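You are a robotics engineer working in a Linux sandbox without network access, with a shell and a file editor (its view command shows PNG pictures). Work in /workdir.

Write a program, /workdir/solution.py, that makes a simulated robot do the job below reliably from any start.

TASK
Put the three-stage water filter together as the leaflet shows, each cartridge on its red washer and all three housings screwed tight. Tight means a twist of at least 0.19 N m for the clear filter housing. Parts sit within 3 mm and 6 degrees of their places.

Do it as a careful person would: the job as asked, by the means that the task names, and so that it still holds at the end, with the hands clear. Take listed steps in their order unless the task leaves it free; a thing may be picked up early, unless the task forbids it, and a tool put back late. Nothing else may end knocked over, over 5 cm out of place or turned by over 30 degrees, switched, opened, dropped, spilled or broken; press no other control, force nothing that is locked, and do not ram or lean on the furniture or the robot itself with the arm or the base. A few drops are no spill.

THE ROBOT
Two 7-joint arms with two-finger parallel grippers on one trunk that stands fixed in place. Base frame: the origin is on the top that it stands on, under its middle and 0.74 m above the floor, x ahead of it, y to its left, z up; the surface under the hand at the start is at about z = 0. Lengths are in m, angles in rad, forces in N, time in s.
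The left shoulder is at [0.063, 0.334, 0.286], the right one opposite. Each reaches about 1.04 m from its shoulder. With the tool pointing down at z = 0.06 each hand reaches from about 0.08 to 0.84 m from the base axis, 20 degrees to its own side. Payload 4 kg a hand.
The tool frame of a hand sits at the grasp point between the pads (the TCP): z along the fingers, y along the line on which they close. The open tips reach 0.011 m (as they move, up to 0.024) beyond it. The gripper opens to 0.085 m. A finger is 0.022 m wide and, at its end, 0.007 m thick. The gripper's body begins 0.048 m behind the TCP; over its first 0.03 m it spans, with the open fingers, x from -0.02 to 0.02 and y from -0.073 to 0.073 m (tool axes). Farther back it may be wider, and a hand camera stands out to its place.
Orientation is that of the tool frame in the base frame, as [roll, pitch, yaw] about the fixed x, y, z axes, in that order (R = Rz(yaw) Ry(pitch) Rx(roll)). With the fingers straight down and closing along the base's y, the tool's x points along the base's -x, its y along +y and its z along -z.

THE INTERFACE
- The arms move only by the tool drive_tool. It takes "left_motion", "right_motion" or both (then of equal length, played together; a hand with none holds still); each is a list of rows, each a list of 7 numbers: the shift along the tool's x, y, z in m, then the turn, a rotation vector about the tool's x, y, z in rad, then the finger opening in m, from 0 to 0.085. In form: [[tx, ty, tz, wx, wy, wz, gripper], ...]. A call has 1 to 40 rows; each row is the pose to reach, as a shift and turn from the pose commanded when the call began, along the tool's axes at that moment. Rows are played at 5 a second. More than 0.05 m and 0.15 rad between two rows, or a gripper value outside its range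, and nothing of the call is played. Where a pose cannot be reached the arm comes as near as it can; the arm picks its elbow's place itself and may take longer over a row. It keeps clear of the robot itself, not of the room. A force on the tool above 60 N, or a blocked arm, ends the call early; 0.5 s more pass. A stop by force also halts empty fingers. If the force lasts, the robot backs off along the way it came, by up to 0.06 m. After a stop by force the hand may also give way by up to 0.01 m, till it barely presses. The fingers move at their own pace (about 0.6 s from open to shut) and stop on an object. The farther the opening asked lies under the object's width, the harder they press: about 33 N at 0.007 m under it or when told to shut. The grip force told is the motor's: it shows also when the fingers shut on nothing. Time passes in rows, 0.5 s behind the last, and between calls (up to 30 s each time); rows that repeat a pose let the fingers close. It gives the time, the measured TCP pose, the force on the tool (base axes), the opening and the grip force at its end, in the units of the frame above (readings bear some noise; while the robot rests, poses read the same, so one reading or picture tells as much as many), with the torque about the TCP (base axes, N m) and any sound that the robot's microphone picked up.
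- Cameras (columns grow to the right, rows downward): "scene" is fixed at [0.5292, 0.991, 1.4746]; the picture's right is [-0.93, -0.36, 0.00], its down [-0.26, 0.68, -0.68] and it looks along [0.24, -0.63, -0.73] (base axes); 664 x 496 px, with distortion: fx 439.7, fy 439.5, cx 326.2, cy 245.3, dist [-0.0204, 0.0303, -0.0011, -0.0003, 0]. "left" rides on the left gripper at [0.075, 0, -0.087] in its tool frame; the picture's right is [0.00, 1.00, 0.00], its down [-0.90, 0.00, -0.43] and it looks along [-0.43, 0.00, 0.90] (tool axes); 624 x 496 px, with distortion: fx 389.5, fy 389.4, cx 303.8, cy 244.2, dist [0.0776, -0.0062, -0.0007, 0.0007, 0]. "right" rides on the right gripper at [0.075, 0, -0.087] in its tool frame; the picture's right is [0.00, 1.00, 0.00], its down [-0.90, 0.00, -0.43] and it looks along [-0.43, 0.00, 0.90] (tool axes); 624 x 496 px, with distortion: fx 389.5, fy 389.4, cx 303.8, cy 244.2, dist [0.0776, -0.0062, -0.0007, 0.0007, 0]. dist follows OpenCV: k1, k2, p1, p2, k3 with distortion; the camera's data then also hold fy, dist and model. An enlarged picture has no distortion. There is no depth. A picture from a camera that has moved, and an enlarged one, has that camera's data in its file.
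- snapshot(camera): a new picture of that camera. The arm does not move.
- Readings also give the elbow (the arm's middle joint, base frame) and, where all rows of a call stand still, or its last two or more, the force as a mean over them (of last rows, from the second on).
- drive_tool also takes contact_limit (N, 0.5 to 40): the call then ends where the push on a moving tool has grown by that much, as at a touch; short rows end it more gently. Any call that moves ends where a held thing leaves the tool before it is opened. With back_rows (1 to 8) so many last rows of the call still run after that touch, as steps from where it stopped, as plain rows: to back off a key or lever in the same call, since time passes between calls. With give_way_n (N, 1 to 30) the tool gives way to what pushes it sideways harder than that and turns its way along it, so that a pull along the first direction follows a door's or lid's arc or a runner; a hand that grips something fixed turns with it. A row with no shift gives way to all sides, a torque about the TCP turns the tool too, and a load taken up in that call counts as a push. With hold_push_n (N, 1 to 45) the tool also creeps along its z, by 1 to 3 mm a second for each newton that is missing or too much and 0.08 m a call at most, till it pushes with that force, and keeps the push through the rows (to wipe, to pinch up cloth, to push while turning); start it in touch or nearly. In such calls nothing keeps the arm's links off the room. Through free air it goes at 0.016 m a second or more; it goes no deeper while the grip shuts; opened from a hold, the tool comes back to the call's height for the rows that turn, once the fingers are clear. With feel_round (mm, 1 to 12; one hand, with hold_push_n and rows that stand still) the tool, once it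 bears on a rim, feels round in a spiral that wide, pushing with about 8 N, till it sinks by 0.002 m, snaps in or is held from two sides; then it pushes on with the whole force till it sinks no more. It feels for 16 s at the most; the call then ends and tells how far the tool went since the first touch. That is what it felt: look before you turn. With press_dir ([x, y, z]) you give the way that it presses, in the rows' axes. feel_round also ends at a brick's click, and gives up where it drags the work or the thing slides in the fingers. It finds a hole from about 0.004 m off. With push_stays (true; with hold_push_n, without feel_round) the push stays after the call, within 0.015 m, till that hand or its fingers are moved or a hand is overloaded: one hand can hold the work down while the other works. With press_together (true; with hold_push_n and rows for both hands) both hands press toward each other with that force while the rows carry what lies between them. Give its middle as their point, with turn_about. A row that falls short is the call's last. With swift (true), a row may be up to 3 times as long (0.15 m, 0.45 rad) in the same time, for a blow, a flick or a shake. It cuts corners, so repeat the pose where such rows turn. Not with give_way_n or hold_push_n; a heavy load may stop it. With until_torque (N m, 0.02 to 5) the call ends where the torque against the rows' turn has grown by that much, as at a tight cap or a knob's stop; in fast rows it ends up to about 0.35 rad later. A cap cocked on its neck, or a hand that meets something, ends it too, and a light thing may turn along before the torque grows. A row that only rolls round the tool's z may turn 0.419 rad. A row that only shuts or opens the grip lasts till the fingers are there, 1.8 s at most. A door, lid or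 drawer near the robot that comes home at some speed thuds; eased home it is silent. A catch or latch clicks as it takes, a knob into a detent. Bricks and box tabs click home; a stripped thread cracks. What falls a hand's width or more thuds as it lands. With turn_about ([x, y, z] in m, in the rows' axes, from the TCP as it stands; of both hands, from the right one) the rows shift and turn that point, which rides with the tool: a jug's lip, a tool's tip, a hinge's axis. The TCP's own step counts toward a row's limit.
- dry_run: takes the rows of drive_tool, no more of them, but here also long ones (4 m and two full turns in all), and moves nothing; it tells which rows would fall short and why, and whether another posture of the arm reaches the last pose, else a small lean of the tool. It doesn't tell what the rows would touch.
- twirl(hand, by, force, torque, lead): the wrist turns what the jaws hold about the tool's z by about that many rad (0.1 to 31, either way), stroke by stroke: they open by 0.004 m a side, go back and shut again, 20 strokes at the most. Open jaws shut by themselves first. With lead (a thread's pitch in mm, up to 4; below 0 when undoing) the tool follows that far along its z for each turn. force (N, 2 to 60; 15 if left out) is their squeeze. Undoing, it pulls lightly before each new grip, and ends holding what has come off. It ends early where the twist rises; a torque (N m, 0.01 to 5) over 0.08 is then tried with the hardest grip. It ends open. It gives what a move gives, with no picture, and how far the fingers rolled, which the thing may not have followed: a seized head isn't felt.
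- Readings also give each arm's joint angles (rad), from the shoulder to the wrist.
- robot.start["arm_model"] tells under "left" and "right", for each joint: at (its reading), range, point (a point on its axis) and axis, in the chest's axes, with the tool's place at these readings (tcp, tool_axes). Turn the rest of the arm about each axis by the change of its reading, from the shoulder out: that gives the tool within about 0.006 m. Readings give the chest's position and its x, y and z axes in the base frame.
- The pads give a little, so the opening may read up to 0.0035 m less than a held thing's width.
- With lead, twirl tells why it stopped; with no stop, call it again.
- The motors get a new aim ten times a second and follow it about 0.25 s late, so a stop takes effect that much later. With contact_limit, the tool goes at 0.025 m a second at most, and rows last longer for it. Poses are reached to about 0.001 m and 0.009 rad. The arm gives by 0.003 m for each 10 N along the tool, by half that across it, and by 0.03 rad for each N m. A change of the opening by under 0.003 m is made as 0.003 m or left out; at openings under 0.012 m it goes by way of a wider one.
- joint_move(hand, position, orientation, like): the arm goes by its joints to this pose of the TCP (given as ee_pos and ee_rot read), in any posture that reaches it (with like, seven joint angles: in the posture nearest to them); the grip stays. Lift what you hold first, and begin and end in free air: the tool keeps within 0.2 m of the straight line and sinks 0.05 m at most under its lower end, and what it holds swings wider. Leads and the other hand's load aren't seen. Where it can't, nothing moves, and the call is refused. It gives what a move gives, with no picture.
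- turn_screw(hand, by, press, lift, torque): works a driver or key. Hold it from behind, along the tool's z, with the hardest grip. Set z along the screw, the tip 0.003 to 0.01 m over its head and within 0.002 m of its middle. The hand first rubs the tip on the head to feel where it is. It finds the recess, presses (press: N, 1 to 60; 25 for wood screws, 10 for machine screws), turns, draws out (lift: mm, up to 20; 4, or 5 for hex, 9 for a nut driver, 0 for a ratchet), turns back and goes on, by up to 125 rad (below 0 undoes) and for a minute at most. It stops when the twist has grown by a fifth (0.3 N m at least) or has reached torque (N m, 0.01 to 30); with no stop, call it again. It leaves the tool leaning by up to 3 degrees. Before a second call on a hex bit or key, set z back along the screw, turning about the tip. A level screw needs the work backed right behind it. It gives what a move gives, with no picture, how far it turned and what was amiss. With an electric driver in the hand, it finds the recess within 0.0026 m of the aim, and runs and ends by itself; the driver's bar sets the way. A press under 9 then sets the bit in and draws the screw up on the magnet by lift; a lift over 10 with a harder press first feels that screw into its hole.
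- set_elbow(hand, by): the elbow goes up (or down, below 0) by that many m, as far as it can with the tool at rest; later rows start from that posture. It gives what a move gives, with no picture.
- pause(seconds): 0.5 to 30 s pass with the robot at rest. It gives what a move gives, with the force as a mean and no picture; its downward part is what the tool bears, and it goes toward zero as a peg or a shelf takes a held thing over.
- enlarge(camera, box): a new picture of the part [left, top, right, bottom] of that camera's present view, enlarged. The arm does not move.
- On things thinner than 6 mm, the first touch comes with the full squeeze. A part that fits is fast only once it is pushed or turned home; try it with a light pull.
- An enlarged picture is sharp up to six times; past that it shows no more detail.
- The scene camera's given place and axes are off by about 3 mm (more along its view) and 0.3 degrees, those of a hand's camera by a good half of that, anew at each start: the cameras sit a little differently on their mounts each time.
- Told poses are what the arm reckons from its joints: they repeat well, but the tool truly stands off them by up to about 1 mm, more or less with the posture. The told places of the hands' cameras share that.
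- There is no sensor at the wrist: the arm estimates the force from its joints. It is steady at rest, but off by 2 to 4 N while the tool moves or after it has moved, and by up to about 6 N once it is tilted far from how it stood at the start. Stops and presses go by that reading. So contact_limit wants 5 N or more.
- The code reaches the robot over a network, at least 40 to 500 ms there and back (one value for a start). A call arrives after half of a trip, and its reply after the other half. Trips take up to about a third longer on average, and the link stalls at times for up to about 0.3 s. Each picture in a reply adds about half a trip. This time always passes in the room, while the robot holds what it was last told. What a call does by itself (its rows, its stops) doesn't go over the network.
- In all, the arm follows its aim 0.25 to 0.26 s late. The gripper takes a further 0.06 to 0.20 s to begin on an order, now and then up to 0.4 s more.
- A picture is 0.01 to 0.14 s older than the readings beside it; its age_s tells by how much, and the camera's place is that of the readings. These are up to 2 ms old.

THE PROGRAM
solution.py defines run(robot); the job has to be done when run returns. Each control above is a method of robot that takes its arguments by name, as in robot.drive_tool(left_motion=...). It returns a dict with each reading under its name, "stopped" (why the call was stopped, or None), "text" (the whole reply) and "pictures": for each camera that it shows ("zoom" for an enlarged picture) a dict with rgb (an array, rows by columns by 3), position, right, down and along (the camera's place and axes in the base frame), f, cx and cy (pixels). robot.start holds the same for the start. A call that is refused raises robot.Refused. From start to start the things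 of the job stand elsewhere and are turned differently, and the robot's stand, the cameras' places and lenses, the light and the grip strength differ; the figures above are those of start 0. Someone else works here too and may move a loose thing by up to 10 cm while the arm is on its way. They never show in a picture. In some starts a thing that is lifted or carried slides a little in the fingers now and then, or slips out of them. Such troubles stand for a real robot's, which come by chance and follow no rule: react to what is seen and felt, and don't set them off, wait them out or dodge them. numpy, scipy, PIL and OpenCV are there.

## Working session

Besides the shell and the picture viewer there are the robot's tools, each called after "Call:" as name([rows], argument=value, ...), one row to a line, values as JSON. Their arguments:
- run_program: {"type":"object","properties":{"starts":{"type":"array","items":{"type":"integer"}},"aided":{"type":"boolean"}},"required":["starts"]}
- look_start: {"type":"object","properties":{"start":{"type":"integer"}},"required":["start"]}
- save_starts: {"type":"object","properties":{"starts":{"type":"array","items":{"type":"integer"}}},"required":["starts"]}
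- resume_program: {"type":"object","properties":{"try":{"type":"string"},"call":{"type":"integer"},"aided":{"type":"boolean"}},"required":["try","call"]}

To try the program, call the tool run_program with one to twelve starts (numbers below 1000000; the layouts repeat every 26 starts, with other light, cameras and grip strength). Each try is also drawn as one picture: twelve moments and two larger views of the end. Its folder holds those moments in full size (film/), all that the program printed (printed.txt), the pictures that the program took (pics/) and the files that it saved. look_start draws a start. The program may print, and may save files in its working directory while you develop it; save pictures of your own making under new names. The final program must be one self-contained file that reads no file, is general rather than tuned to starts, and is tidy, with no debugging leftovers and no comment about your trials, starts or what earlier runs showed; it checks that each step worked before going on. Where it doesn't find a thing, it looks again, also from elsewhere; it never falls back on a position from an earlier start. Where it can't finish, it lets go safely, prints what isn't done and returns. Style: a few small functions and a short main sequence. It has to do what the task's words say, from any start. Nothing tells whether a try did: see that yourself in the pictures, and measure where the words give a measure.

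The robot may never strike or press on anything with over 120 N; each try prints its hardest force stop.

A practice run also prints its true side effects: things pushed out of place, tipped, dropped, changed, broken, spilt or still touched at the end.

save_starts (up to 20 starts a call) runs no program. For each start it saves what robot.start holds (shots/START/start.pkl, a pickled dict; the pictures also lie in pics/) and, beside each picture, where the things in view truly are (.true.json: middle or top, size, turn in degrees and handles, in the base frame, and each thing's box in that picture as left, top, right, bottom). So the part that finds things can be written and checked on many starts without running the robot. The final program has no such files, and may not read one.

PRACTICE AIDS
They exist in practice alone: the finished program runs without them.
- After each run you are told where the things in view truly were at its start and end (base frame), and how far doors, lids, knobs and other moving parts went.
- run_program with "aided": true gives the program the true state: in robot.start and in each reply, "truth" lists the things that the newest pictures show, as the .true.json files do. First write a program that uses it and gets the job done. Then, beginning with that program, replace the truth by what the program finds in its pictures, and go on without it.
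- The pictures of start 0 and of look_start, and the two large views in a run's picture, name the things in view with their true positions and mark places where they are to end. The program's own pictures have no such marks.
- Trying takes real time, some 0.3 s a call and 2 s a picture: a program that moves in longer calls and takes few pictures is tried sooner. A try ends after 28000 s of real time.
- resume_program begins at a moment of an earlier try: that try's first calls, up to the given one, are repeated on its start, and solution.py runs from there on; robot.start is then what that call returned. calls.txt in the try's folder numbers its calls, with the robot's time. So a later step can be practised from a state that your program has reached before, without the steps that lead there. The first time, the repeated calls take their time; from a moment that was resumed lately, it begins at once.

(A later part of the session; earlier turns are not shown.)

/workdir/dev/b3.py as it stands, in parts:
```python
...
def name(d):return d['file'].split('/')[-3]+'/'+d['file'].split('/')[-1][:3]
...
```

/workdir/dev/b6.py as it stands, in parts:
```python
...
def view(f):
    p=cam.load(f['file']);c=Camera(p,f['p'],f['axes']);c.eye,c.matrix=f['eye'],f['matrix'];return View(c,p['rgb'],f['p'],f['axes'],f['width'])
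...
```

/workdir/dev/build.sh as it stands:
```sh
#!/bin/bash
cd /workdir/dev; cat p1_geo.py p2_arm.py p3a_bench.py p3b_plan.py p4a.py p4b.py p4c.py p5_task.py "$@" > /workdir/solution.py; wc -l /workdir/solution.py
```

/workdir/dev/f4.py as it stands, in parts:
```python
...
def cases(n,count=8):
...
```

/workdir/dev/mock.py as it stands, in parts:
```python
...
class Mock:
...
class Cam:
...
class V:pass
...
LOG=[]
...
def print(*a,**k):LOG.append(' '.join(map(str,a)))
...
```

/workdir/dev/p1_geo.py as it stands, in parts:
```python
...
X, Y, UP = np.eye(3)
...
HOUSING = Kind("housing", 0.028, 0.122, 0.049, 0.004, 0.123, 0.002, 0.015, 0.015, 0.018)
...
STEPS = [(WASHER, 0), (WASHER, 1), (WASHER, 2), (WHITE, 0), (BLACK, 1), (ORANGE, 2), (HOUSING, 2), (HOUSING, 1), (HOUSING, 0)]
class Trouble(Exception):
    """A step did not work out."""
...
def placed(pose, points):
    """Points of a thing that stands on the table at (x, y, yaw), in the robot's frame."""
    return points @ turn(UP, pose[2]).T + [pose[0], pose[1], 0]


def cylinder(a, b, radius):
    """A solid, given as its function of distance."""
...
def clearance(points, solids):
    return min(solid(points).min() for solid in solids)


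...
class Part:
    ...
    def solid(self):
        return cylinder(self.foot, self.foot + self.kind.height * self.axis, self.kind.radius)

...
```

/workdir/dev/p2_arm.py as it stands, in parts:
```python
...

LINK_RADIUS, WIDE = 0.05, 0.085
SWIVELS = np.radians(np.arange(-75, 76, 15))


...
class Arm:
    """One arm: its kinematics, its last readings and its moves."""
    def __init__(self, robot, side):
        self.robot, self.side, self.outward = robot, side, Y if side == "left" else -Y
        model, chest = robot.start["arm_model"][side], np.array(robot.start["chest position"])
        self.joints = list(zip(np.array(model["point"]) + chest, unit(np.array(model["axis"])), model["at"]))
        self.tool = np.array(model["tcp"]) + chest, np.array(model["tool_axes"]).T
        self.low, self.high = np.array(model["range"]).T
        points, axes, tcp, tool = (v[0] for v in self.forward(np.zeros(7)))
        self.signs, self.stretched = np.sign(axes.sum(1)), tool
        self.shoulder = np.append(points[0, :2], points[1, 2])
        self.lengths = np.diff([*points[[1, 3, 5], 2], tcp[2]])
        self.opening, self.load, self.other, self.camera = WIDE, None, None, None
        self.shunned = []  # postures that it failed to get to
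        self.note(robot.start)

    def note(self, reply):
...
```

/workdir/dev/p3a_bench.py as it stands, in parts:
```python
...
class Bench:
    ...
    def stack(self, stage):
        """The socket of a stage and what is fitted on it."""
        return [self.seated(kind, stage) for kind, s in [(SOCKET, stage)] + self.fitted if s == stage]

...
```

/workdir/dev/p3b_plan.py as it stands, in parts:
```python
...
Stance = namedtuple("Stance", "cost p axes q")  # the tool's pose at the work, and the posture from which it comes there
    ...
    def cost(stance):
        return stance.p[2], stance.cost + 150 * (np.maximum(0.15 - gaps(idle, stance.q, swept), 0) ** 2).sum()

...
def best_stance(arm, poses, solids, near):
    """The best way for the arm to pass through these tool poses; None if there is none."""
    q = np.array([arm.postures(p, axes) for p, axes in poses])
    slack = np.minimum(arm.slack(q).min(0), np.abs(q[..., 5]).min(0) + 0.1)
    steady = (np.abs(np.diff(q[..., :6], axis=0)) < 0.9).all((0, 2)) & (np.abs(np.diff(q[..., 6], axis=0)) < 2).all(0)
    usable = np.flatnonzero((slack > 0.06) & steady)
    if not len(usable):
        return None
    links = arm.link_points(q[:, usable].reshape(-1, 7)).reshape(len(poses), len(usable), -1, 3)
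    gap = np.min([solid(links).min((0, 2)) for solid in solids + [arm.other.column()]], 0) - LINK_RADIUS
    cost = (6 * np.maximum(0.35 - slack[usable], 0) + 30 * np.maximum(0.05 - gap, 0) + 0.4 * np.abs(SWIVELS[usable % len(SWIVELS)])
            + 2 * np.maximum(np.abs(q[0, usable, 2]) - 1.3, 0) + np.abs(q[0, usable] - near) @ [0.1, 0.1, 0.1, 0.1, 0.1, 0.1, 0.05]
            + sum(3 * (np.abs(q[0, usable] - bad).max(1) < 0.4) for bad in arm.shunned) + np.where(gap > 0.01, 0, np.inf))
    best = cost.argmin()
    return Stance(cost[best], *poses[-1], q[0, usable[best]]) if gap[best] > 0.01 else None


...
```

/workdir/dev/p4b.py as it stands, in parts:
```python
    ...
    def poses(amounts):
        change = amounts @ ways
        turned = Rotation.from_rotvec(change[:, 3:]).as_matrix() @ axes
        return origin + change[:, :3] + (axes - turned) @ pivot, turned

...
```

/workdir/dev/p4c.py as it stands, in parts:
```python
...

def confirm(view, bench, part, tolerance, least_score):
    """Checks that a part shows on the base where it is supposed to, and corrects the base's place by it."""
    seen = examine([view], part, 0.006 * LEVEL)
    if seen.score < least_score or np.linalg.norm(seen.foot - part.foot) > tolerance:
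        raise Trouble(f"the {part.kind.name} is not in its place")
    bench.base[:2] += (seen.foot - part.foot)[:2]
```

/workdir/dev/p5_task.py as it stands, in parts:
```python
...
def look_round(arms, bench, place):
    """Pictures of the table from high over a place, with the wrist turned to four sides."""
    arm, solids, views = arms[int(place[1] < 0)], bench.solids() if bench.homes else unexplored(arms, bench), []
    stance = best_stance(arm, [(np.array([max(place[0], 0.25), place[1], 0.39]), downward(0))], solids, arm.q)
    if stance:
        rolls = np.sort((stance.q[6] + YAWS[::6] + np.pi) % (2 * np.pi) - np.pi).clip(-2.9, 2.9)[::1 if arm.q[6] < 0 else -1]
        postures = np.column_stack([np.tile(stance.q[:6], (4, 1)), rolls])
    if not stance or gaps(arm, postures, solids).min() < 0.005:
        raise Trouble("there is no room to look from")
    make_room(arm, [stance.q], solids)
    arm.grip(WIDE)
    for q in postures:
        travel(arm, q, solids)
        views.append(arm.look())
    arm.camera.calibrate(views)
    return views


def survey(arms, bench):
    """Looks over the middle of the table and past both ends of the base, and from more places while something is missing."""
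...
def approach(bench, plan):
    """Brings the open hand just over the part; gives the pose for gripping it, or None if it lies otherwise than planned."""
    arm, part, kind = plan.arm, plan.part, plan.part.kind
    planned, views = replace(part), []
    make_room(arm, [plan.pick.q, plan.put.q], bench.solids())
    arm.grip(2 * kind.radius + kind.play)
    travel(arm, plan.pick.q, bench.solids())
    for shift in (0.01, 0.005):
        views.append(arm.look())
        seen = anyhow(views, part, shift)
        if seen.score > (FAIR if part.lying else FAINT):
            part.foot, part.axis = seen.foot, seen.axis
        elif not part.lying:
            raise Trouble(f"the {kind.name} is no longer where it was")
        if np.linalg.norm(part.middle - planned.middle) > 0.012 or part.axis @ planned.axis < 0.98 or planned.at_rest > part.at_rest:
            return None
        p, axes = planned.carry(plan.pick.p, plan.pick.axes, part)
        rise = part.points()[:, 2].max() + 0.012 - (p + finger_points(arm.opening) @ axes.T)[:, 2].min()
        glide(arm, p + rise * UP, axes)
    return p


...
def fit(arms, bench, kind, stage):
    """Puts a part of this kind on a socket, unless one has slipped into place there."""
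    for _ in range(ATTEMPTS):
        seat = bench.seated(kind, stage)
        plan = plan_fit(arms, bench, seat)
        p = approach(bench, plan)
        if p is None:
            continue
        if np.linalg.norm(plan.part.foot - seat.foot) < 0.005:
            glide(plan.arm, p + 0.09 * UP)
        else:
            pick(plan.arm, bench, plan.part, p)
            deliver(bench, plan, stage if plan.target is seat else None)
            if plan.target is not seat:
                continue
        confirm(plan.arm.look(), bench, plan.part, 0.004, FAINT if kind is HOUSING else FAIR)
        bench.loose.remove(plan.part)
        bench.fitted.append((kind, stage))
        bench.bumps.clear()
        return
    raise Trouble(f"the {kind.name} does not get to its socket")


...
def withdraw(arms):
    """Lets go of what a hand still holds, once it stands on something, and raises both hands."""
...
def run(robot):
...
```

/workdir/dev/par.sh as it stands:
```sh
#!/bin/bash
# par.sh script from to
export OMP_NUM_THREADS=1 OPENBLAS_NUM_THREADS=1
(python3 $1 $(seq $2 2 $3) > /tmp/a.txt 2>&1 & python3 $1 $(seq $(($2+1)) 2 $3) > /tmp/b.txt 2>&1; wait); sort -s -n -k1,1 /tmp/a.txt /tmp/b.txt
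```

```bash
cd /workdir/dev
cat > d1.py <<'E'
# lines of sight at each check, in the mock
from mock import *
import mock
from builtins import print
G=mock.__dict__
def tap(b):
    a=np.linspace(0,np.pi,9);P=[[0.132,0.02,0.04]]+[[0.132,-0.0175+0.0375*np.cos(t),0.168+0.0375*np.sin(t)] for t in a]+[[0.132,-0.055,0.15]]
    P=placed(b.base,np.array(P));return [cylinder(p,q,0.006) for p,q in zip(P,P[1:])]
def look(s):
    s.camera=Cam();s.camera.eye=np.array([0.075,0,-0.087]);v=V();v.bench=s.robot.bench;v.p=s.p;v.eye=s.p+s.axes@s.camera.eye;v.arm=s;v.axes=s.axes;return v
Arm.look=look
OUT=[];_c=G['confirm']
def confirm(view,*a):
    bench,part=a[:2]
    who=traceback.extract_stack()[-2].name
    others=[p.solid() for st in range(3) for p in bench.stack(st) if np.linalg.norm((p.foot-part.foot)[:2])>.015]
    pts=[part.foot,part.foot+part.kind.height*UP]
    g=[clearance(np.linspace(view.eye,q,60),tap(bench)+others) for q in pts]
    if min(g)<0.006:OUT.append(f'{who}:{part.kind.name[:6]}:{g[0]*1e3:.0f}/{g[1]*1e3:.0f}')
    return _c(view,*a)
G['confirm']=confirm
for n in map(int,sys.argv[1:]):
    m=Mock(n);t=time.time();LOG.clear();OUT.clear()
    try:run(m);res=[l for l in LOG if isinstance(l,str) and 'is assem' not in l]
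    except Exception as e:res='FAIL '+traceback.format_exc()[-500:]
    print(n,res,OUT,f'sim {m.t:.0f}s cpu {time.time()-t:.0f}s',m.warn[:1],flush=True)
E
time ./par.sh d1.py 0 25
```

```text
0 [] [] sim 500s cpu 12s []
1 [] [] sim 537s cpu 19s []
2 [] ['fit:housin:6/33'] sim 551s cpu 25s ['limit left [ 1.32  0.97 -0.14  0.23  0.13  1.94 -1.59] <module> run withdraw slide']
3 [] [] sim 539s cpu 20s []
4 [] [] sim 551s cpu 28s []
5 [] [] sim 563s cpu 27s []
6 [] [] sim 546s cpu 19s []
7 [] [] sim 556s cpu 24s ['limit right [ 1.37  0.99  0.13  0.25 -0.12  1.9  -1.1 ] <module> run withdraw slide']
8 [] [] sim 531s cpu 20s []
9 [] [] sim 538s cpu 21s []
10 [] [] sim 561s cpu 23s []
11 [] [] sim 544s cpu 22s []
12 [] [] sim 468s cpu 13s []
13 [] [] sim 545s cpu 22s []
14 [] [] sim 544s cpu 21s []
15 [] [] sim 563s cpu 27s []
16 [] [] sim 554s cpu 24s []
17 [] [] sim 525s cpu 22s []
18 [] [] sim 545s cpu 23s ['limit right [ 1.35  0.99  0.14  0.27 -0.13  1.89 -0.55] <module> run withdraw slide']
19 [] ['deliver:washer:0/0', 'fit:orange:3/25'] sim 549s cpu 21s ['limit right [ 1.35  1.09  0.11  0.2  -0.1   1.85 -0.83] <module> run withdraw slide']
20 [] [] sim 547s cpu 23s []
21 [] [] sim 536s cpu 21s []
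22 [] [] sim 523s cpu 23s []
23 [] [] sim 538s cpu 19s []
24 [] [] sim 556s cpu 18s []
25 [] [] sim 560s cpu 19s []
real	4m45.291s
user	9m4.980s
sys	0m4.899s
```

```bash
cd /workdir/dev && cat ed.py && python - <<'E'
import re
def sub(f,a,b,n=1):
    s=open(f).read();assert s.count(a)==n,(f,a,s.count(a));open(f,'w').write(s.replace(a,b))
sub('p2_arm.py','LINK_RADIUS, WIDE = 0.05, 0.085\n','LINK_RADIUS, WIDE = 0.05, 0.085\nEYE = np.array([0.075, 0, -0.087])  # about where the camera is, in tool axes\n')
sub('p2_arm.py','''        self.shunned = []  # postures that it failed to get to
''','''        self.shunned = []  # postures that it failed to get to
        self.blind = []  # places from which its camera missed what it looked for
''')
sub('p3b_plan.py','''    best = cost.argmin()
    return Stance(cost[best], *poses[-1], q[0, usable[best]]) if gap[best] > 0.01 else None
''','''    blind = sum(any(np.linalg.norm(p + axes @ EYE - eye) < 0.045 for p, axes in poses) for eye in arm.blind)
    best = cost.argmin()
    return Stance(cost[best] + 3 * blind, *poses[-1], q[0, usable[best]]) if gap[best] > 0.01 else None
''')
sub('p3b_plan.py','''        if stance:
            stances.append(stance._replace(cost=cost + stance.cost + 150 * max(0.012 - gap, 0) + 10 * max(0.04 - gap, 0)))
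''','''        if stance:
            sight = np.linspace(p + shifts[-1] + axes @ EYE, part.foot, 18)[:12]
            cost += 2.5 * (clearance(sight, solids) < 0.01) + 150 * max(0.012 - gap, 0) + 10 * max(0.04 - gap, 0)
            stances.append(stance._replace(cost=stance.cost + cost))
''')
sub('p4c.py','def confirm(view, bench,','def confirm(arm, view, bench,')
sub('p4c.py','''> tolerance:
        raise''','''> tolerance:
        arm.blind.append(view.eye)
        raise''')
sub('p5_task.py','confirm(view, bench,','confirm(arm, view, bench,',2)
sub('p5_task.py','confirm(plan.arm.look(), bench,','confirm(plan.arm, plan.arm.look(), bench,')
sub('p5_task.py','''        elif not part.lying:
            raise Trouble(f"the {kind.name} is no longer''','''        elif not part.lying:
            arm.blind.append(views[-1].eye)
            raise Trouble(f"the {kind.name} is no longer''')
sub('d1.py','def confirm(view,*a):','def confirm(arm,view,*a):')
sub('d1.py','return _c(view,*a)','return _c(arm,view,*a)')
E
time ./par.sh d1.py 0 25
```

```text
def sub(f,a,b):
    s=open(f).read(); assert s.count(a)==1,(f,a,s.count(a)); open(f,'w').write(s.replace(a,b))
def swap(f,start,end,text):
    """replaces from `start` up to (not including) `end`"""
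    s=open(f).read(); assert s.count(start)==1,(f,start,s.count(start)); i=s.index(start); j=s.index(end,i+1) if end else len(s)
    open(f,'w').write(s[:i]+text+s[j:])
0 [] [] sim 500s cpu 12s []
1 [] [] sim 537s cpu 19s []
2 [] [] sim 549s cpu 25s ['limit left [ 1.32  0.97 -0.14  0.23  0.13  1.94 -1.59] <module> run withdraw slide']
3 [] [] sim 539s cpu 21s []
4 [] [] sim 551s cpu 29s []
5 [] [] sim 563s cpu 28s []
6 [] [] sim 546s cpu 19s []
7 [] [] sim 556s cpu 26s ['limit right [ 1.37  0.99  0.13  0.25 -0.12  1.9  -1.1 ] <module> run withdraw slide']
8 [] [] sim 531s cpu 22s []
9 [] [] sim 538s cpu 24s []
10 [] [] sim 561s cpu 26s []
11 [] [] sim 544s cpu 24s []
12 [] [] sim 468s cpu 13s []
13 [] [] sim 545s cpu 21s []
14 [] [] sim 544s cpu 20s []
15 [] [] sim 563s cpu 28s []
16 [] [] sim 554s cpu 24s []
17 [] [] sim 525s cpu 24s []
18 [] [] sim 545s cpu 24s ['limit right [ 1.35  0.99  0.14  0.27 -0.13  1.89 -0.55] <module> run withdraw slide']
19 [] [] sim 542s cpu 20s ['limit right [ 1.35  1.09  0.11  0.2  -0.1   1.85 -0.83] <module> run withdraw slide']
20 [] [] sim 547s cpu 21s []
21 [] [] sim 536s cpu 21s []
22 [] [] sim 523s cpu 23s []
23 [] [] sim 538s cpu 19s []
24 [] [] sim 556s cpu 18s []
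25 [] [] sim 560s cpu 19s []
real	4m53.622s
user	9m18.320s
sys	0m4.266s
```

```bash
cd /workdir/dev && cat > d2.py <<'E'
# a check fails from one place for good: does the retry look from elsewhere?
from mock import *
import mock
from builtins import print
G=mock.__dict__
def look(s):
    s.camera=Cam();v=V();v.bench=s.robot.bench;v.p=s.p;v.eye=s.p+s.axes@EYE;return v
Arm.look=look
BAD=[];N=[0];WHEN=[]
def examine(views,part,*a):
    who=[f.name for f in traceback.extract_stack()[-3:-1]]
    if who[1]=='confirm':
        N[0]+=1
        if N[0] in WHEN:BAD.append(views[0].eye);LOG.append('@'+who[0])
        if any(np.linalg.norm(views[0].eye-b)<0.025 for b in BAD):return replace(part,score=0)
    return replace(part,score=1)
G['examine']=examine
for n in map(int,sys.argv[1:]):
    m=Mock(n);t=time.time();LOG.clear();BAD.clear();N[0]=0;WHEN[:]=[[5,16],[11,21],[9,17],[14,25]][n%4]
    try:run(m);res=[l[:60] for l in LOG if isinstance(l,str)]
    except Exception as e:res='FAIL '+traceback.format_exc()[-500:]
    print(n,res,f'sim {m.t:.0f}s cpu {time.time()-t:.0f}s',flush=True)
E
time ./par.sh d2.py 8 23
```

```text
8 ['@deliver', 'Trying again: the socket is not in its place.', '@screw', 'Trying again: the housing is not in its place.', 'The filter is assembled.'] sim 723s cpu 21s
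9 ['@deliver', 'Trying again: the washer is not in its place.', '@screw', 'Trying again: the black cartridge is not in its place.', 'The filter is assembled.'] sim 706s cpu 26s
10 ['@deliver', 'Trying again: the washer is not in its place.', '@screw', 'Trying again: the orange cartridge is not in its place.', 'The filter is assembled.'] sim 728s cpu 30s
11 ['@fit', 'Trying again: the housing is not in its place.', '@screw', 'Trying again: the white cartridge is not in its place.', 'The filter is assembled.'] sim 683s cpu 25s
12 ['@deliver', 'Trying again: the socket is not in its place.', '@screw', 'Trying again: the housing is not in its place.', 'The filter is assembled.'] sim 585s cpu 15s
13 ['@deliver', 'Trying again: the washer is not in its place.', '@screw', 'Trying again: the black cartridge is not in its place.', 'The filter is assembled.'] sim 717s cpu 29s
14 ['@deliver', 'Trying again: the washer is not in its place.', '@screw', 'Trying again: the orange cartridge is not in its place.', 'The filter is assembled.'] sim 731s cpu 25s
15 ['@fit', 'Trying again: the housing is not in its place.', '@screw', 'Trying again: the white cartridge is not in its place.', 'The filter is assembled.'] sim 709s cpu 31s
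16 ['@deliver', 'Trying again: the socket is not in its place.', '@screw', 'Trying again: the housing is not in its place.', 'The filter is assembled.'] sim 735s cpu 33s
17 ['@deliver', 'Trying again: the washer is not in its place.', '@screw', 'Trying again: the black cartridge is not in its place.', 'The filter is assembled.'] sim 691s cpu 27s
18 ['@deliver', 'Trying again: the washer is not in its place.', '@screw', 'Trying again: the orange cartridge is not in its place.', 'The filter is assembled.'] sim 745s cpu 26s
19 ['@fit', 'Trying again: the housing is not in its place.', '@screw', 'Trying again: the white cartridge is not in its place.', 'The filter is assembled.'] sim 710s cpu 22s
20 ['@deliver', 'Trying again: the socket is not in its place.', '@screw', 'Trying again: the housing is not in its place.', 'The filter is assembled.'] sim 724s cpu 31s
21 ['@deliver', 'Trying again: the washer is not in its place.', '@screw', 'Trying again: the black cartridge is not in its place.', 'The filter is assembled.'] sim 712s cpu 24s
22 ['@deliver', 'Trying again: the washer is not in its place.', '@screw', 'Trying again: the orange cartridge is not in its place.', 'The filter is assembled.'] sim 682s cpu 27s
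23 ['@fit', 'Trying again: the housing is not in its place.', '@screw', 'Trying again: the white cartridge is not in its place.', 'The filter is assembled.'] sim 681s cpu 23s
real	3m27.989s
user	6m47.368s
sys	0m3.304s
```

```bash
cd /workdir/dev && time ./par.sh d1.py 26 65 | cut -c1-150
```

```text
26 [] [] sim 505s cpu 12s []
27 [] [] sim 539s cpu 21s []
28 [] [] sim 538s cpu 26s ['limit left [ 1.3   0.94 -0.15  0.3   0.12  1.9  -1.06] <module> run withdraw slide']
29 [] [] sim 538s cpu 19s []
30 [] [] sim 556s cpu 24s []
31 [] [] sim 567s cpu 27s []
32 [] [] sim 549s cpu 32s []
33 [] [] sim 541s cpu 24s ['limit right [ 1.35  1.03  0.14  0.17 -0.13  1.94 -0.57] <module> run withdraw slide']
34 [] [] sim 529s cpu 27s []
35 [] [] sim 527s cpu 21s []
36 [] [] sim 558s cpu 21s []
37 [] [] sim 542s cpu 19s []
38 [] [] sim 470s cpu 12s []
39 [] [] sim 546s cpu 24s []
40 [] [] sim 550s cpu 20s []
41 [] [] sim 563s cpu 30s []
42 [] [] sim 542s cpu 21s []
43 [] [] sim 529s cpu 22s []
44 [] [] sim 545s cpu 20s ['limit right [ 1.35  1.06  0.15  0.02 -0.14  2.06 -0.59] <module> run withdraw slide']
45 [] [] sim 587s cpu 22s ['limit right [ 1.17  0.98 -0.8   0.33 -2.53 -1.76  0.42] <module> run withdraw slide']
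46 [] [] sim 537s cpu 21s []
47 [] [] sim 601s cpu 21s ['limit right [ 1.17  0.98 -0.76  0.33 -2.53 -1.74  0.18] <module> run withdraw slide']
48 [] [] sim 526s cpu 21s []
49 [] [] sim 545s cpu 18s []
50 [] [] sim 546s cpu 25s []
51 [] [] sim 533s cpu 17s []
52 [] [] sim 510s cpu 12s []
53 [] [] sim 543s cpu 25s []
54 [] [] sim 566s cpu 28s ['limit left [ 1.31  0.99 -0.14  0.28  0.12  1.88 -1.32] <module> run withdraw slide']
55 [] [] sim 543s cpu 20s []
56 [] [] sim 555s cpu 19s []
57 [] [] sim 578s cpu 28s []
58 [] [] sim 588s cpu 26s []
59 [] [] sim 578s cpu 23s ['limit right [ 1.38  1.07  0.12  0.07 -0.12  2.   -1.39] <module> run withdraw slide']
60 [] [] sim 543s cpu 19s []
61 [] [] sim 539s cpu 23s []
62 [] [] sim 575s cpu 21s []
63 [] [] sim 543s cpu 25s []
64 [] [] sim 473s cpu 13s []
65 [] [] sim 577s cpu 23s []
real	7m33.436s
user	14m17.572s
sys	0m7.048s
```

```bash
cd /workdir/dev; for f in p1_geo p2_arm p3a_bench p3b_plan p4a p4b p4c p5_task; do diff old/v33/$f.py $f.py; done; cat f4.py | head -30; pgrep -fa python | head
```

```text
5a6
> EYE = np.array([0.075, 0, -0.087])  # about where the camera is, in tool axes
36a38
>         self.blind = []  # places from which its camera missed what it looked for
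102a103
>     blind = sum(any(np.linalg.norm(p + axes @ EYE - eye) < 0.045 for p, axes in poses) for eye in arm.blind)
104c105
<     return Stance(cost[best], *poses[-1], q[0, usable[best]]) if gap[best] > 0.01 else None
---
>     return Stance(cost[best] + 3 * blind, *poses[-1], q[0, usable[best]]) if gap[best] > 0.01 else None
134c135,137
<             stances.append(stance._replace(cost=cost + stance.cost + 150 * max(0.012 - gap, 0) + 10 * max(0.04 - gap, 0)))
---
>             sight = np.linspace(p + shifts[-1] + axes @ EYE, part.foot, 18)[:12]
>             cost += 2.5 * (clearance(sight, solids) < 0.01) + 150 * max(0.012 - gap, 0) + 10 * max(0.04 - gap, 0)
>             stances.append(stance._replace(cost=stance.cost + cost))
114c114
< def confirm(view, bench, part, tolerance, least_score):
---
> def confirm(arm, view, bench, part, tolerance, least_score):
117a118
>         arm.blind.append(view.eye)
81a82
>             arm.blind.append(views[-1].eye)
151c152
<             confirm(view, bench, bench.stack(stage)[-1], 0.012, FAINT)
---
>             confirm(arm, view, bench, bench.stack(stage)[-1], 0.012, FAINT)
179c180
<         confirm(plan.arm.look(), bench, plan.part, 0.004, FAINT if kind is HOUSING else FAIR)
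---
>         confirm(plan.arm, plan.arm.look(), bench, plan.part, 0.004, FAINT if kind is HOUSING else FAIR)
226c227
<         confirm(view, bench, bench.seated(kind, stage), 0.012, FAIR)
---
>         confirm(arm, view, bench, bench.seated(kind, stage), 0.012, FAIR)
from mock import *
import mock
from builtins import print
def cases(n,count=8):
    rng=np.random.default_rng(n);m=Mock(n);arms=[Arm(m,'left'),Arm(m,'right')];arms[0].other,arms[1].other=arms[::-1];b0=Bench();withdraw(arms);survey(arms,b0)
    for c in range(count):
        k=[3,4,5,6,7,8,6,8][c%8];b=replace(b0,loose=[replace(p) for p in b0.loose],fitted=[],turned=[20.,20.,20.])
        for kind,st in STEPS[:k+1]:
            seat=b.seated(kind,st);p=min((p for p in b.loose if p.kind is kind),key=lambda p:np.linalg.norm(p.foot-seat.foot))
            if len(b.fitted)<k:b.loose.remove(p);b.fitted.append((kind,st))
        home=p.foot.copy()
        while True:
            a=rng.uniform(0,2*np.pi);p.axis=np.array([np.cos(a),np.sin(a),0]);p.foot=np.append(home[:2]+rng.normal(0,.035,2)+.015*p.axis[:2],kind.radius+.002)
            S=b.solids(p)[1:]+[x.column() for x in arms];del S[6:10]
            if clearance(np.vstack([p.points(),p.middle]),S)>0.001:break
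        yield m,arms,b,p,seat,k
if __name__=='__main__':
  for n in map(int,sys.argv[1:]):
    for m,arms,b,p,seat,k in cases(n):
        b.loose=[q for q in b.loose];t=time.time();ok=None
        for h in b.free_homes(p):
            ok=plan_move(arms,b,p,h,from_above)
            if ok:break
        G=list(grasps(p))
        picks={(a.side[0],round(np.degrees(g[0]))) for g in G for a in arms if work_stance(a,p,g,from_above,b.solids(p),a.q)} if not ok else ''
        puts={(a.side[0],round(np.degrees(g[0]))) for g in G[::3] for a in arms for h in b.free_homes(p) if work_stance(a,h,g,from_above,b.solids(p),a.q)} if not ok else ''
        print(n,k,p.kind.name[:2],'OK' if ok else 'NO',p.middle[:2],round(np.degrees(heading(p.axis))),sorted(picks),sorted(puts),flush=True)
```

```bash
cd /workdir/dev && cat > d3.py <<'E'
# toppled parts in the mock; OLD=1 switches the sight cost off
from mock import *
import mock,os
from builtins import print
from f4 import cases
G=mock.__dict__
if os.environ.get('OLD'):
    s=open('old/v33/p3b_plan.py').read();exec(s,G)
def look(s):
    s.camera=Cam();v=V();v.bench=s.robot.bench;v.p=s.p;v.eye=s.p+s.axes@EYE;return v
Arm.look=look
for n in map(int,sys.argv[1:]):
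    out=[];t=time.time()
    for m,arms,b,p,seat,k in cases(n,6):
        b.loose=[q for q in b.loose if q is p or q.kind is not HOUSING or p.kind is not HOUSING]
        res='NO'
        for i in range(3):
            try:G['fit'](arms,b,*STEPS[k]);res='ok'+'!'*i;break
            except Trouble as e:
                arms[0].load=arms[1].load=None;withdraw(arms);survey(arms,b)
        out.append(res);withdraw(arms);survey(arms,b)
    print(n,out,f'{time.time()-t:.0f}s',flush=True)
E
export OMP_NUM_THREADS=1 OPENBLAS_NUM_THREADS=1
(OLD=1 timeout 560 python3 d3.py 0 2 5 8 11 13 16 19 22 25 > /tmp/o.txt 2>&1 & timeout 560 python3 d3.py 0 2 5 8 11 13 16 19 22 25 > /tmp/n.txt 2>&1; wait); paste /tmp/o.txt /tmp/n.txt
```

```text
0 ['ok', 'ok', 'ok', 'ok', 'ok', 'ok'] 64s	0 ['ok', 'ok', 'ok', 'ok', 'ok', 'ok'] 70s
2 ['ok', 'ok', 'ok', 'ok', 'ok', 'ok'] 144s	2 ['ok', 'ok', 'ok', 'ok', 'ok', 'ok'] 157s
5 ['ok', 'ok', 'ok', 'ok', 'ok', 'ok'] 102s	5 ['ok', 'ok', 'ok', 'ok', 'ok', 'ok'] 108s
8 ['ok', 'ok', 'ok', 'ok', 'ok', 'ok'] 154s	8 ['ok', 'ok', 'ok', 'ok', 'ok', 'ok'] 159s
```

```bash
cd /workdir/dev && ./build.sh && mkdir -p old/v34 && cp p1_geo.py p2_arm.py p3a_bench.py p3b_plan.py p4a.py p4b.py p4c.py p5_task.py old/v34/ && cp ../solution.py old/solution_v34.py && python -m py_compile ../solution.py && (python -m pyflakes ../solution.py 2>&1 | head -3); grep -n -E "open\(|truth|pickle" ../solution.py; diff old/solution_v33.py ../solution.py | wc -l
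```

```text
1166 /workdir/solution.py
python3.13: No module named pyflakes
36
```

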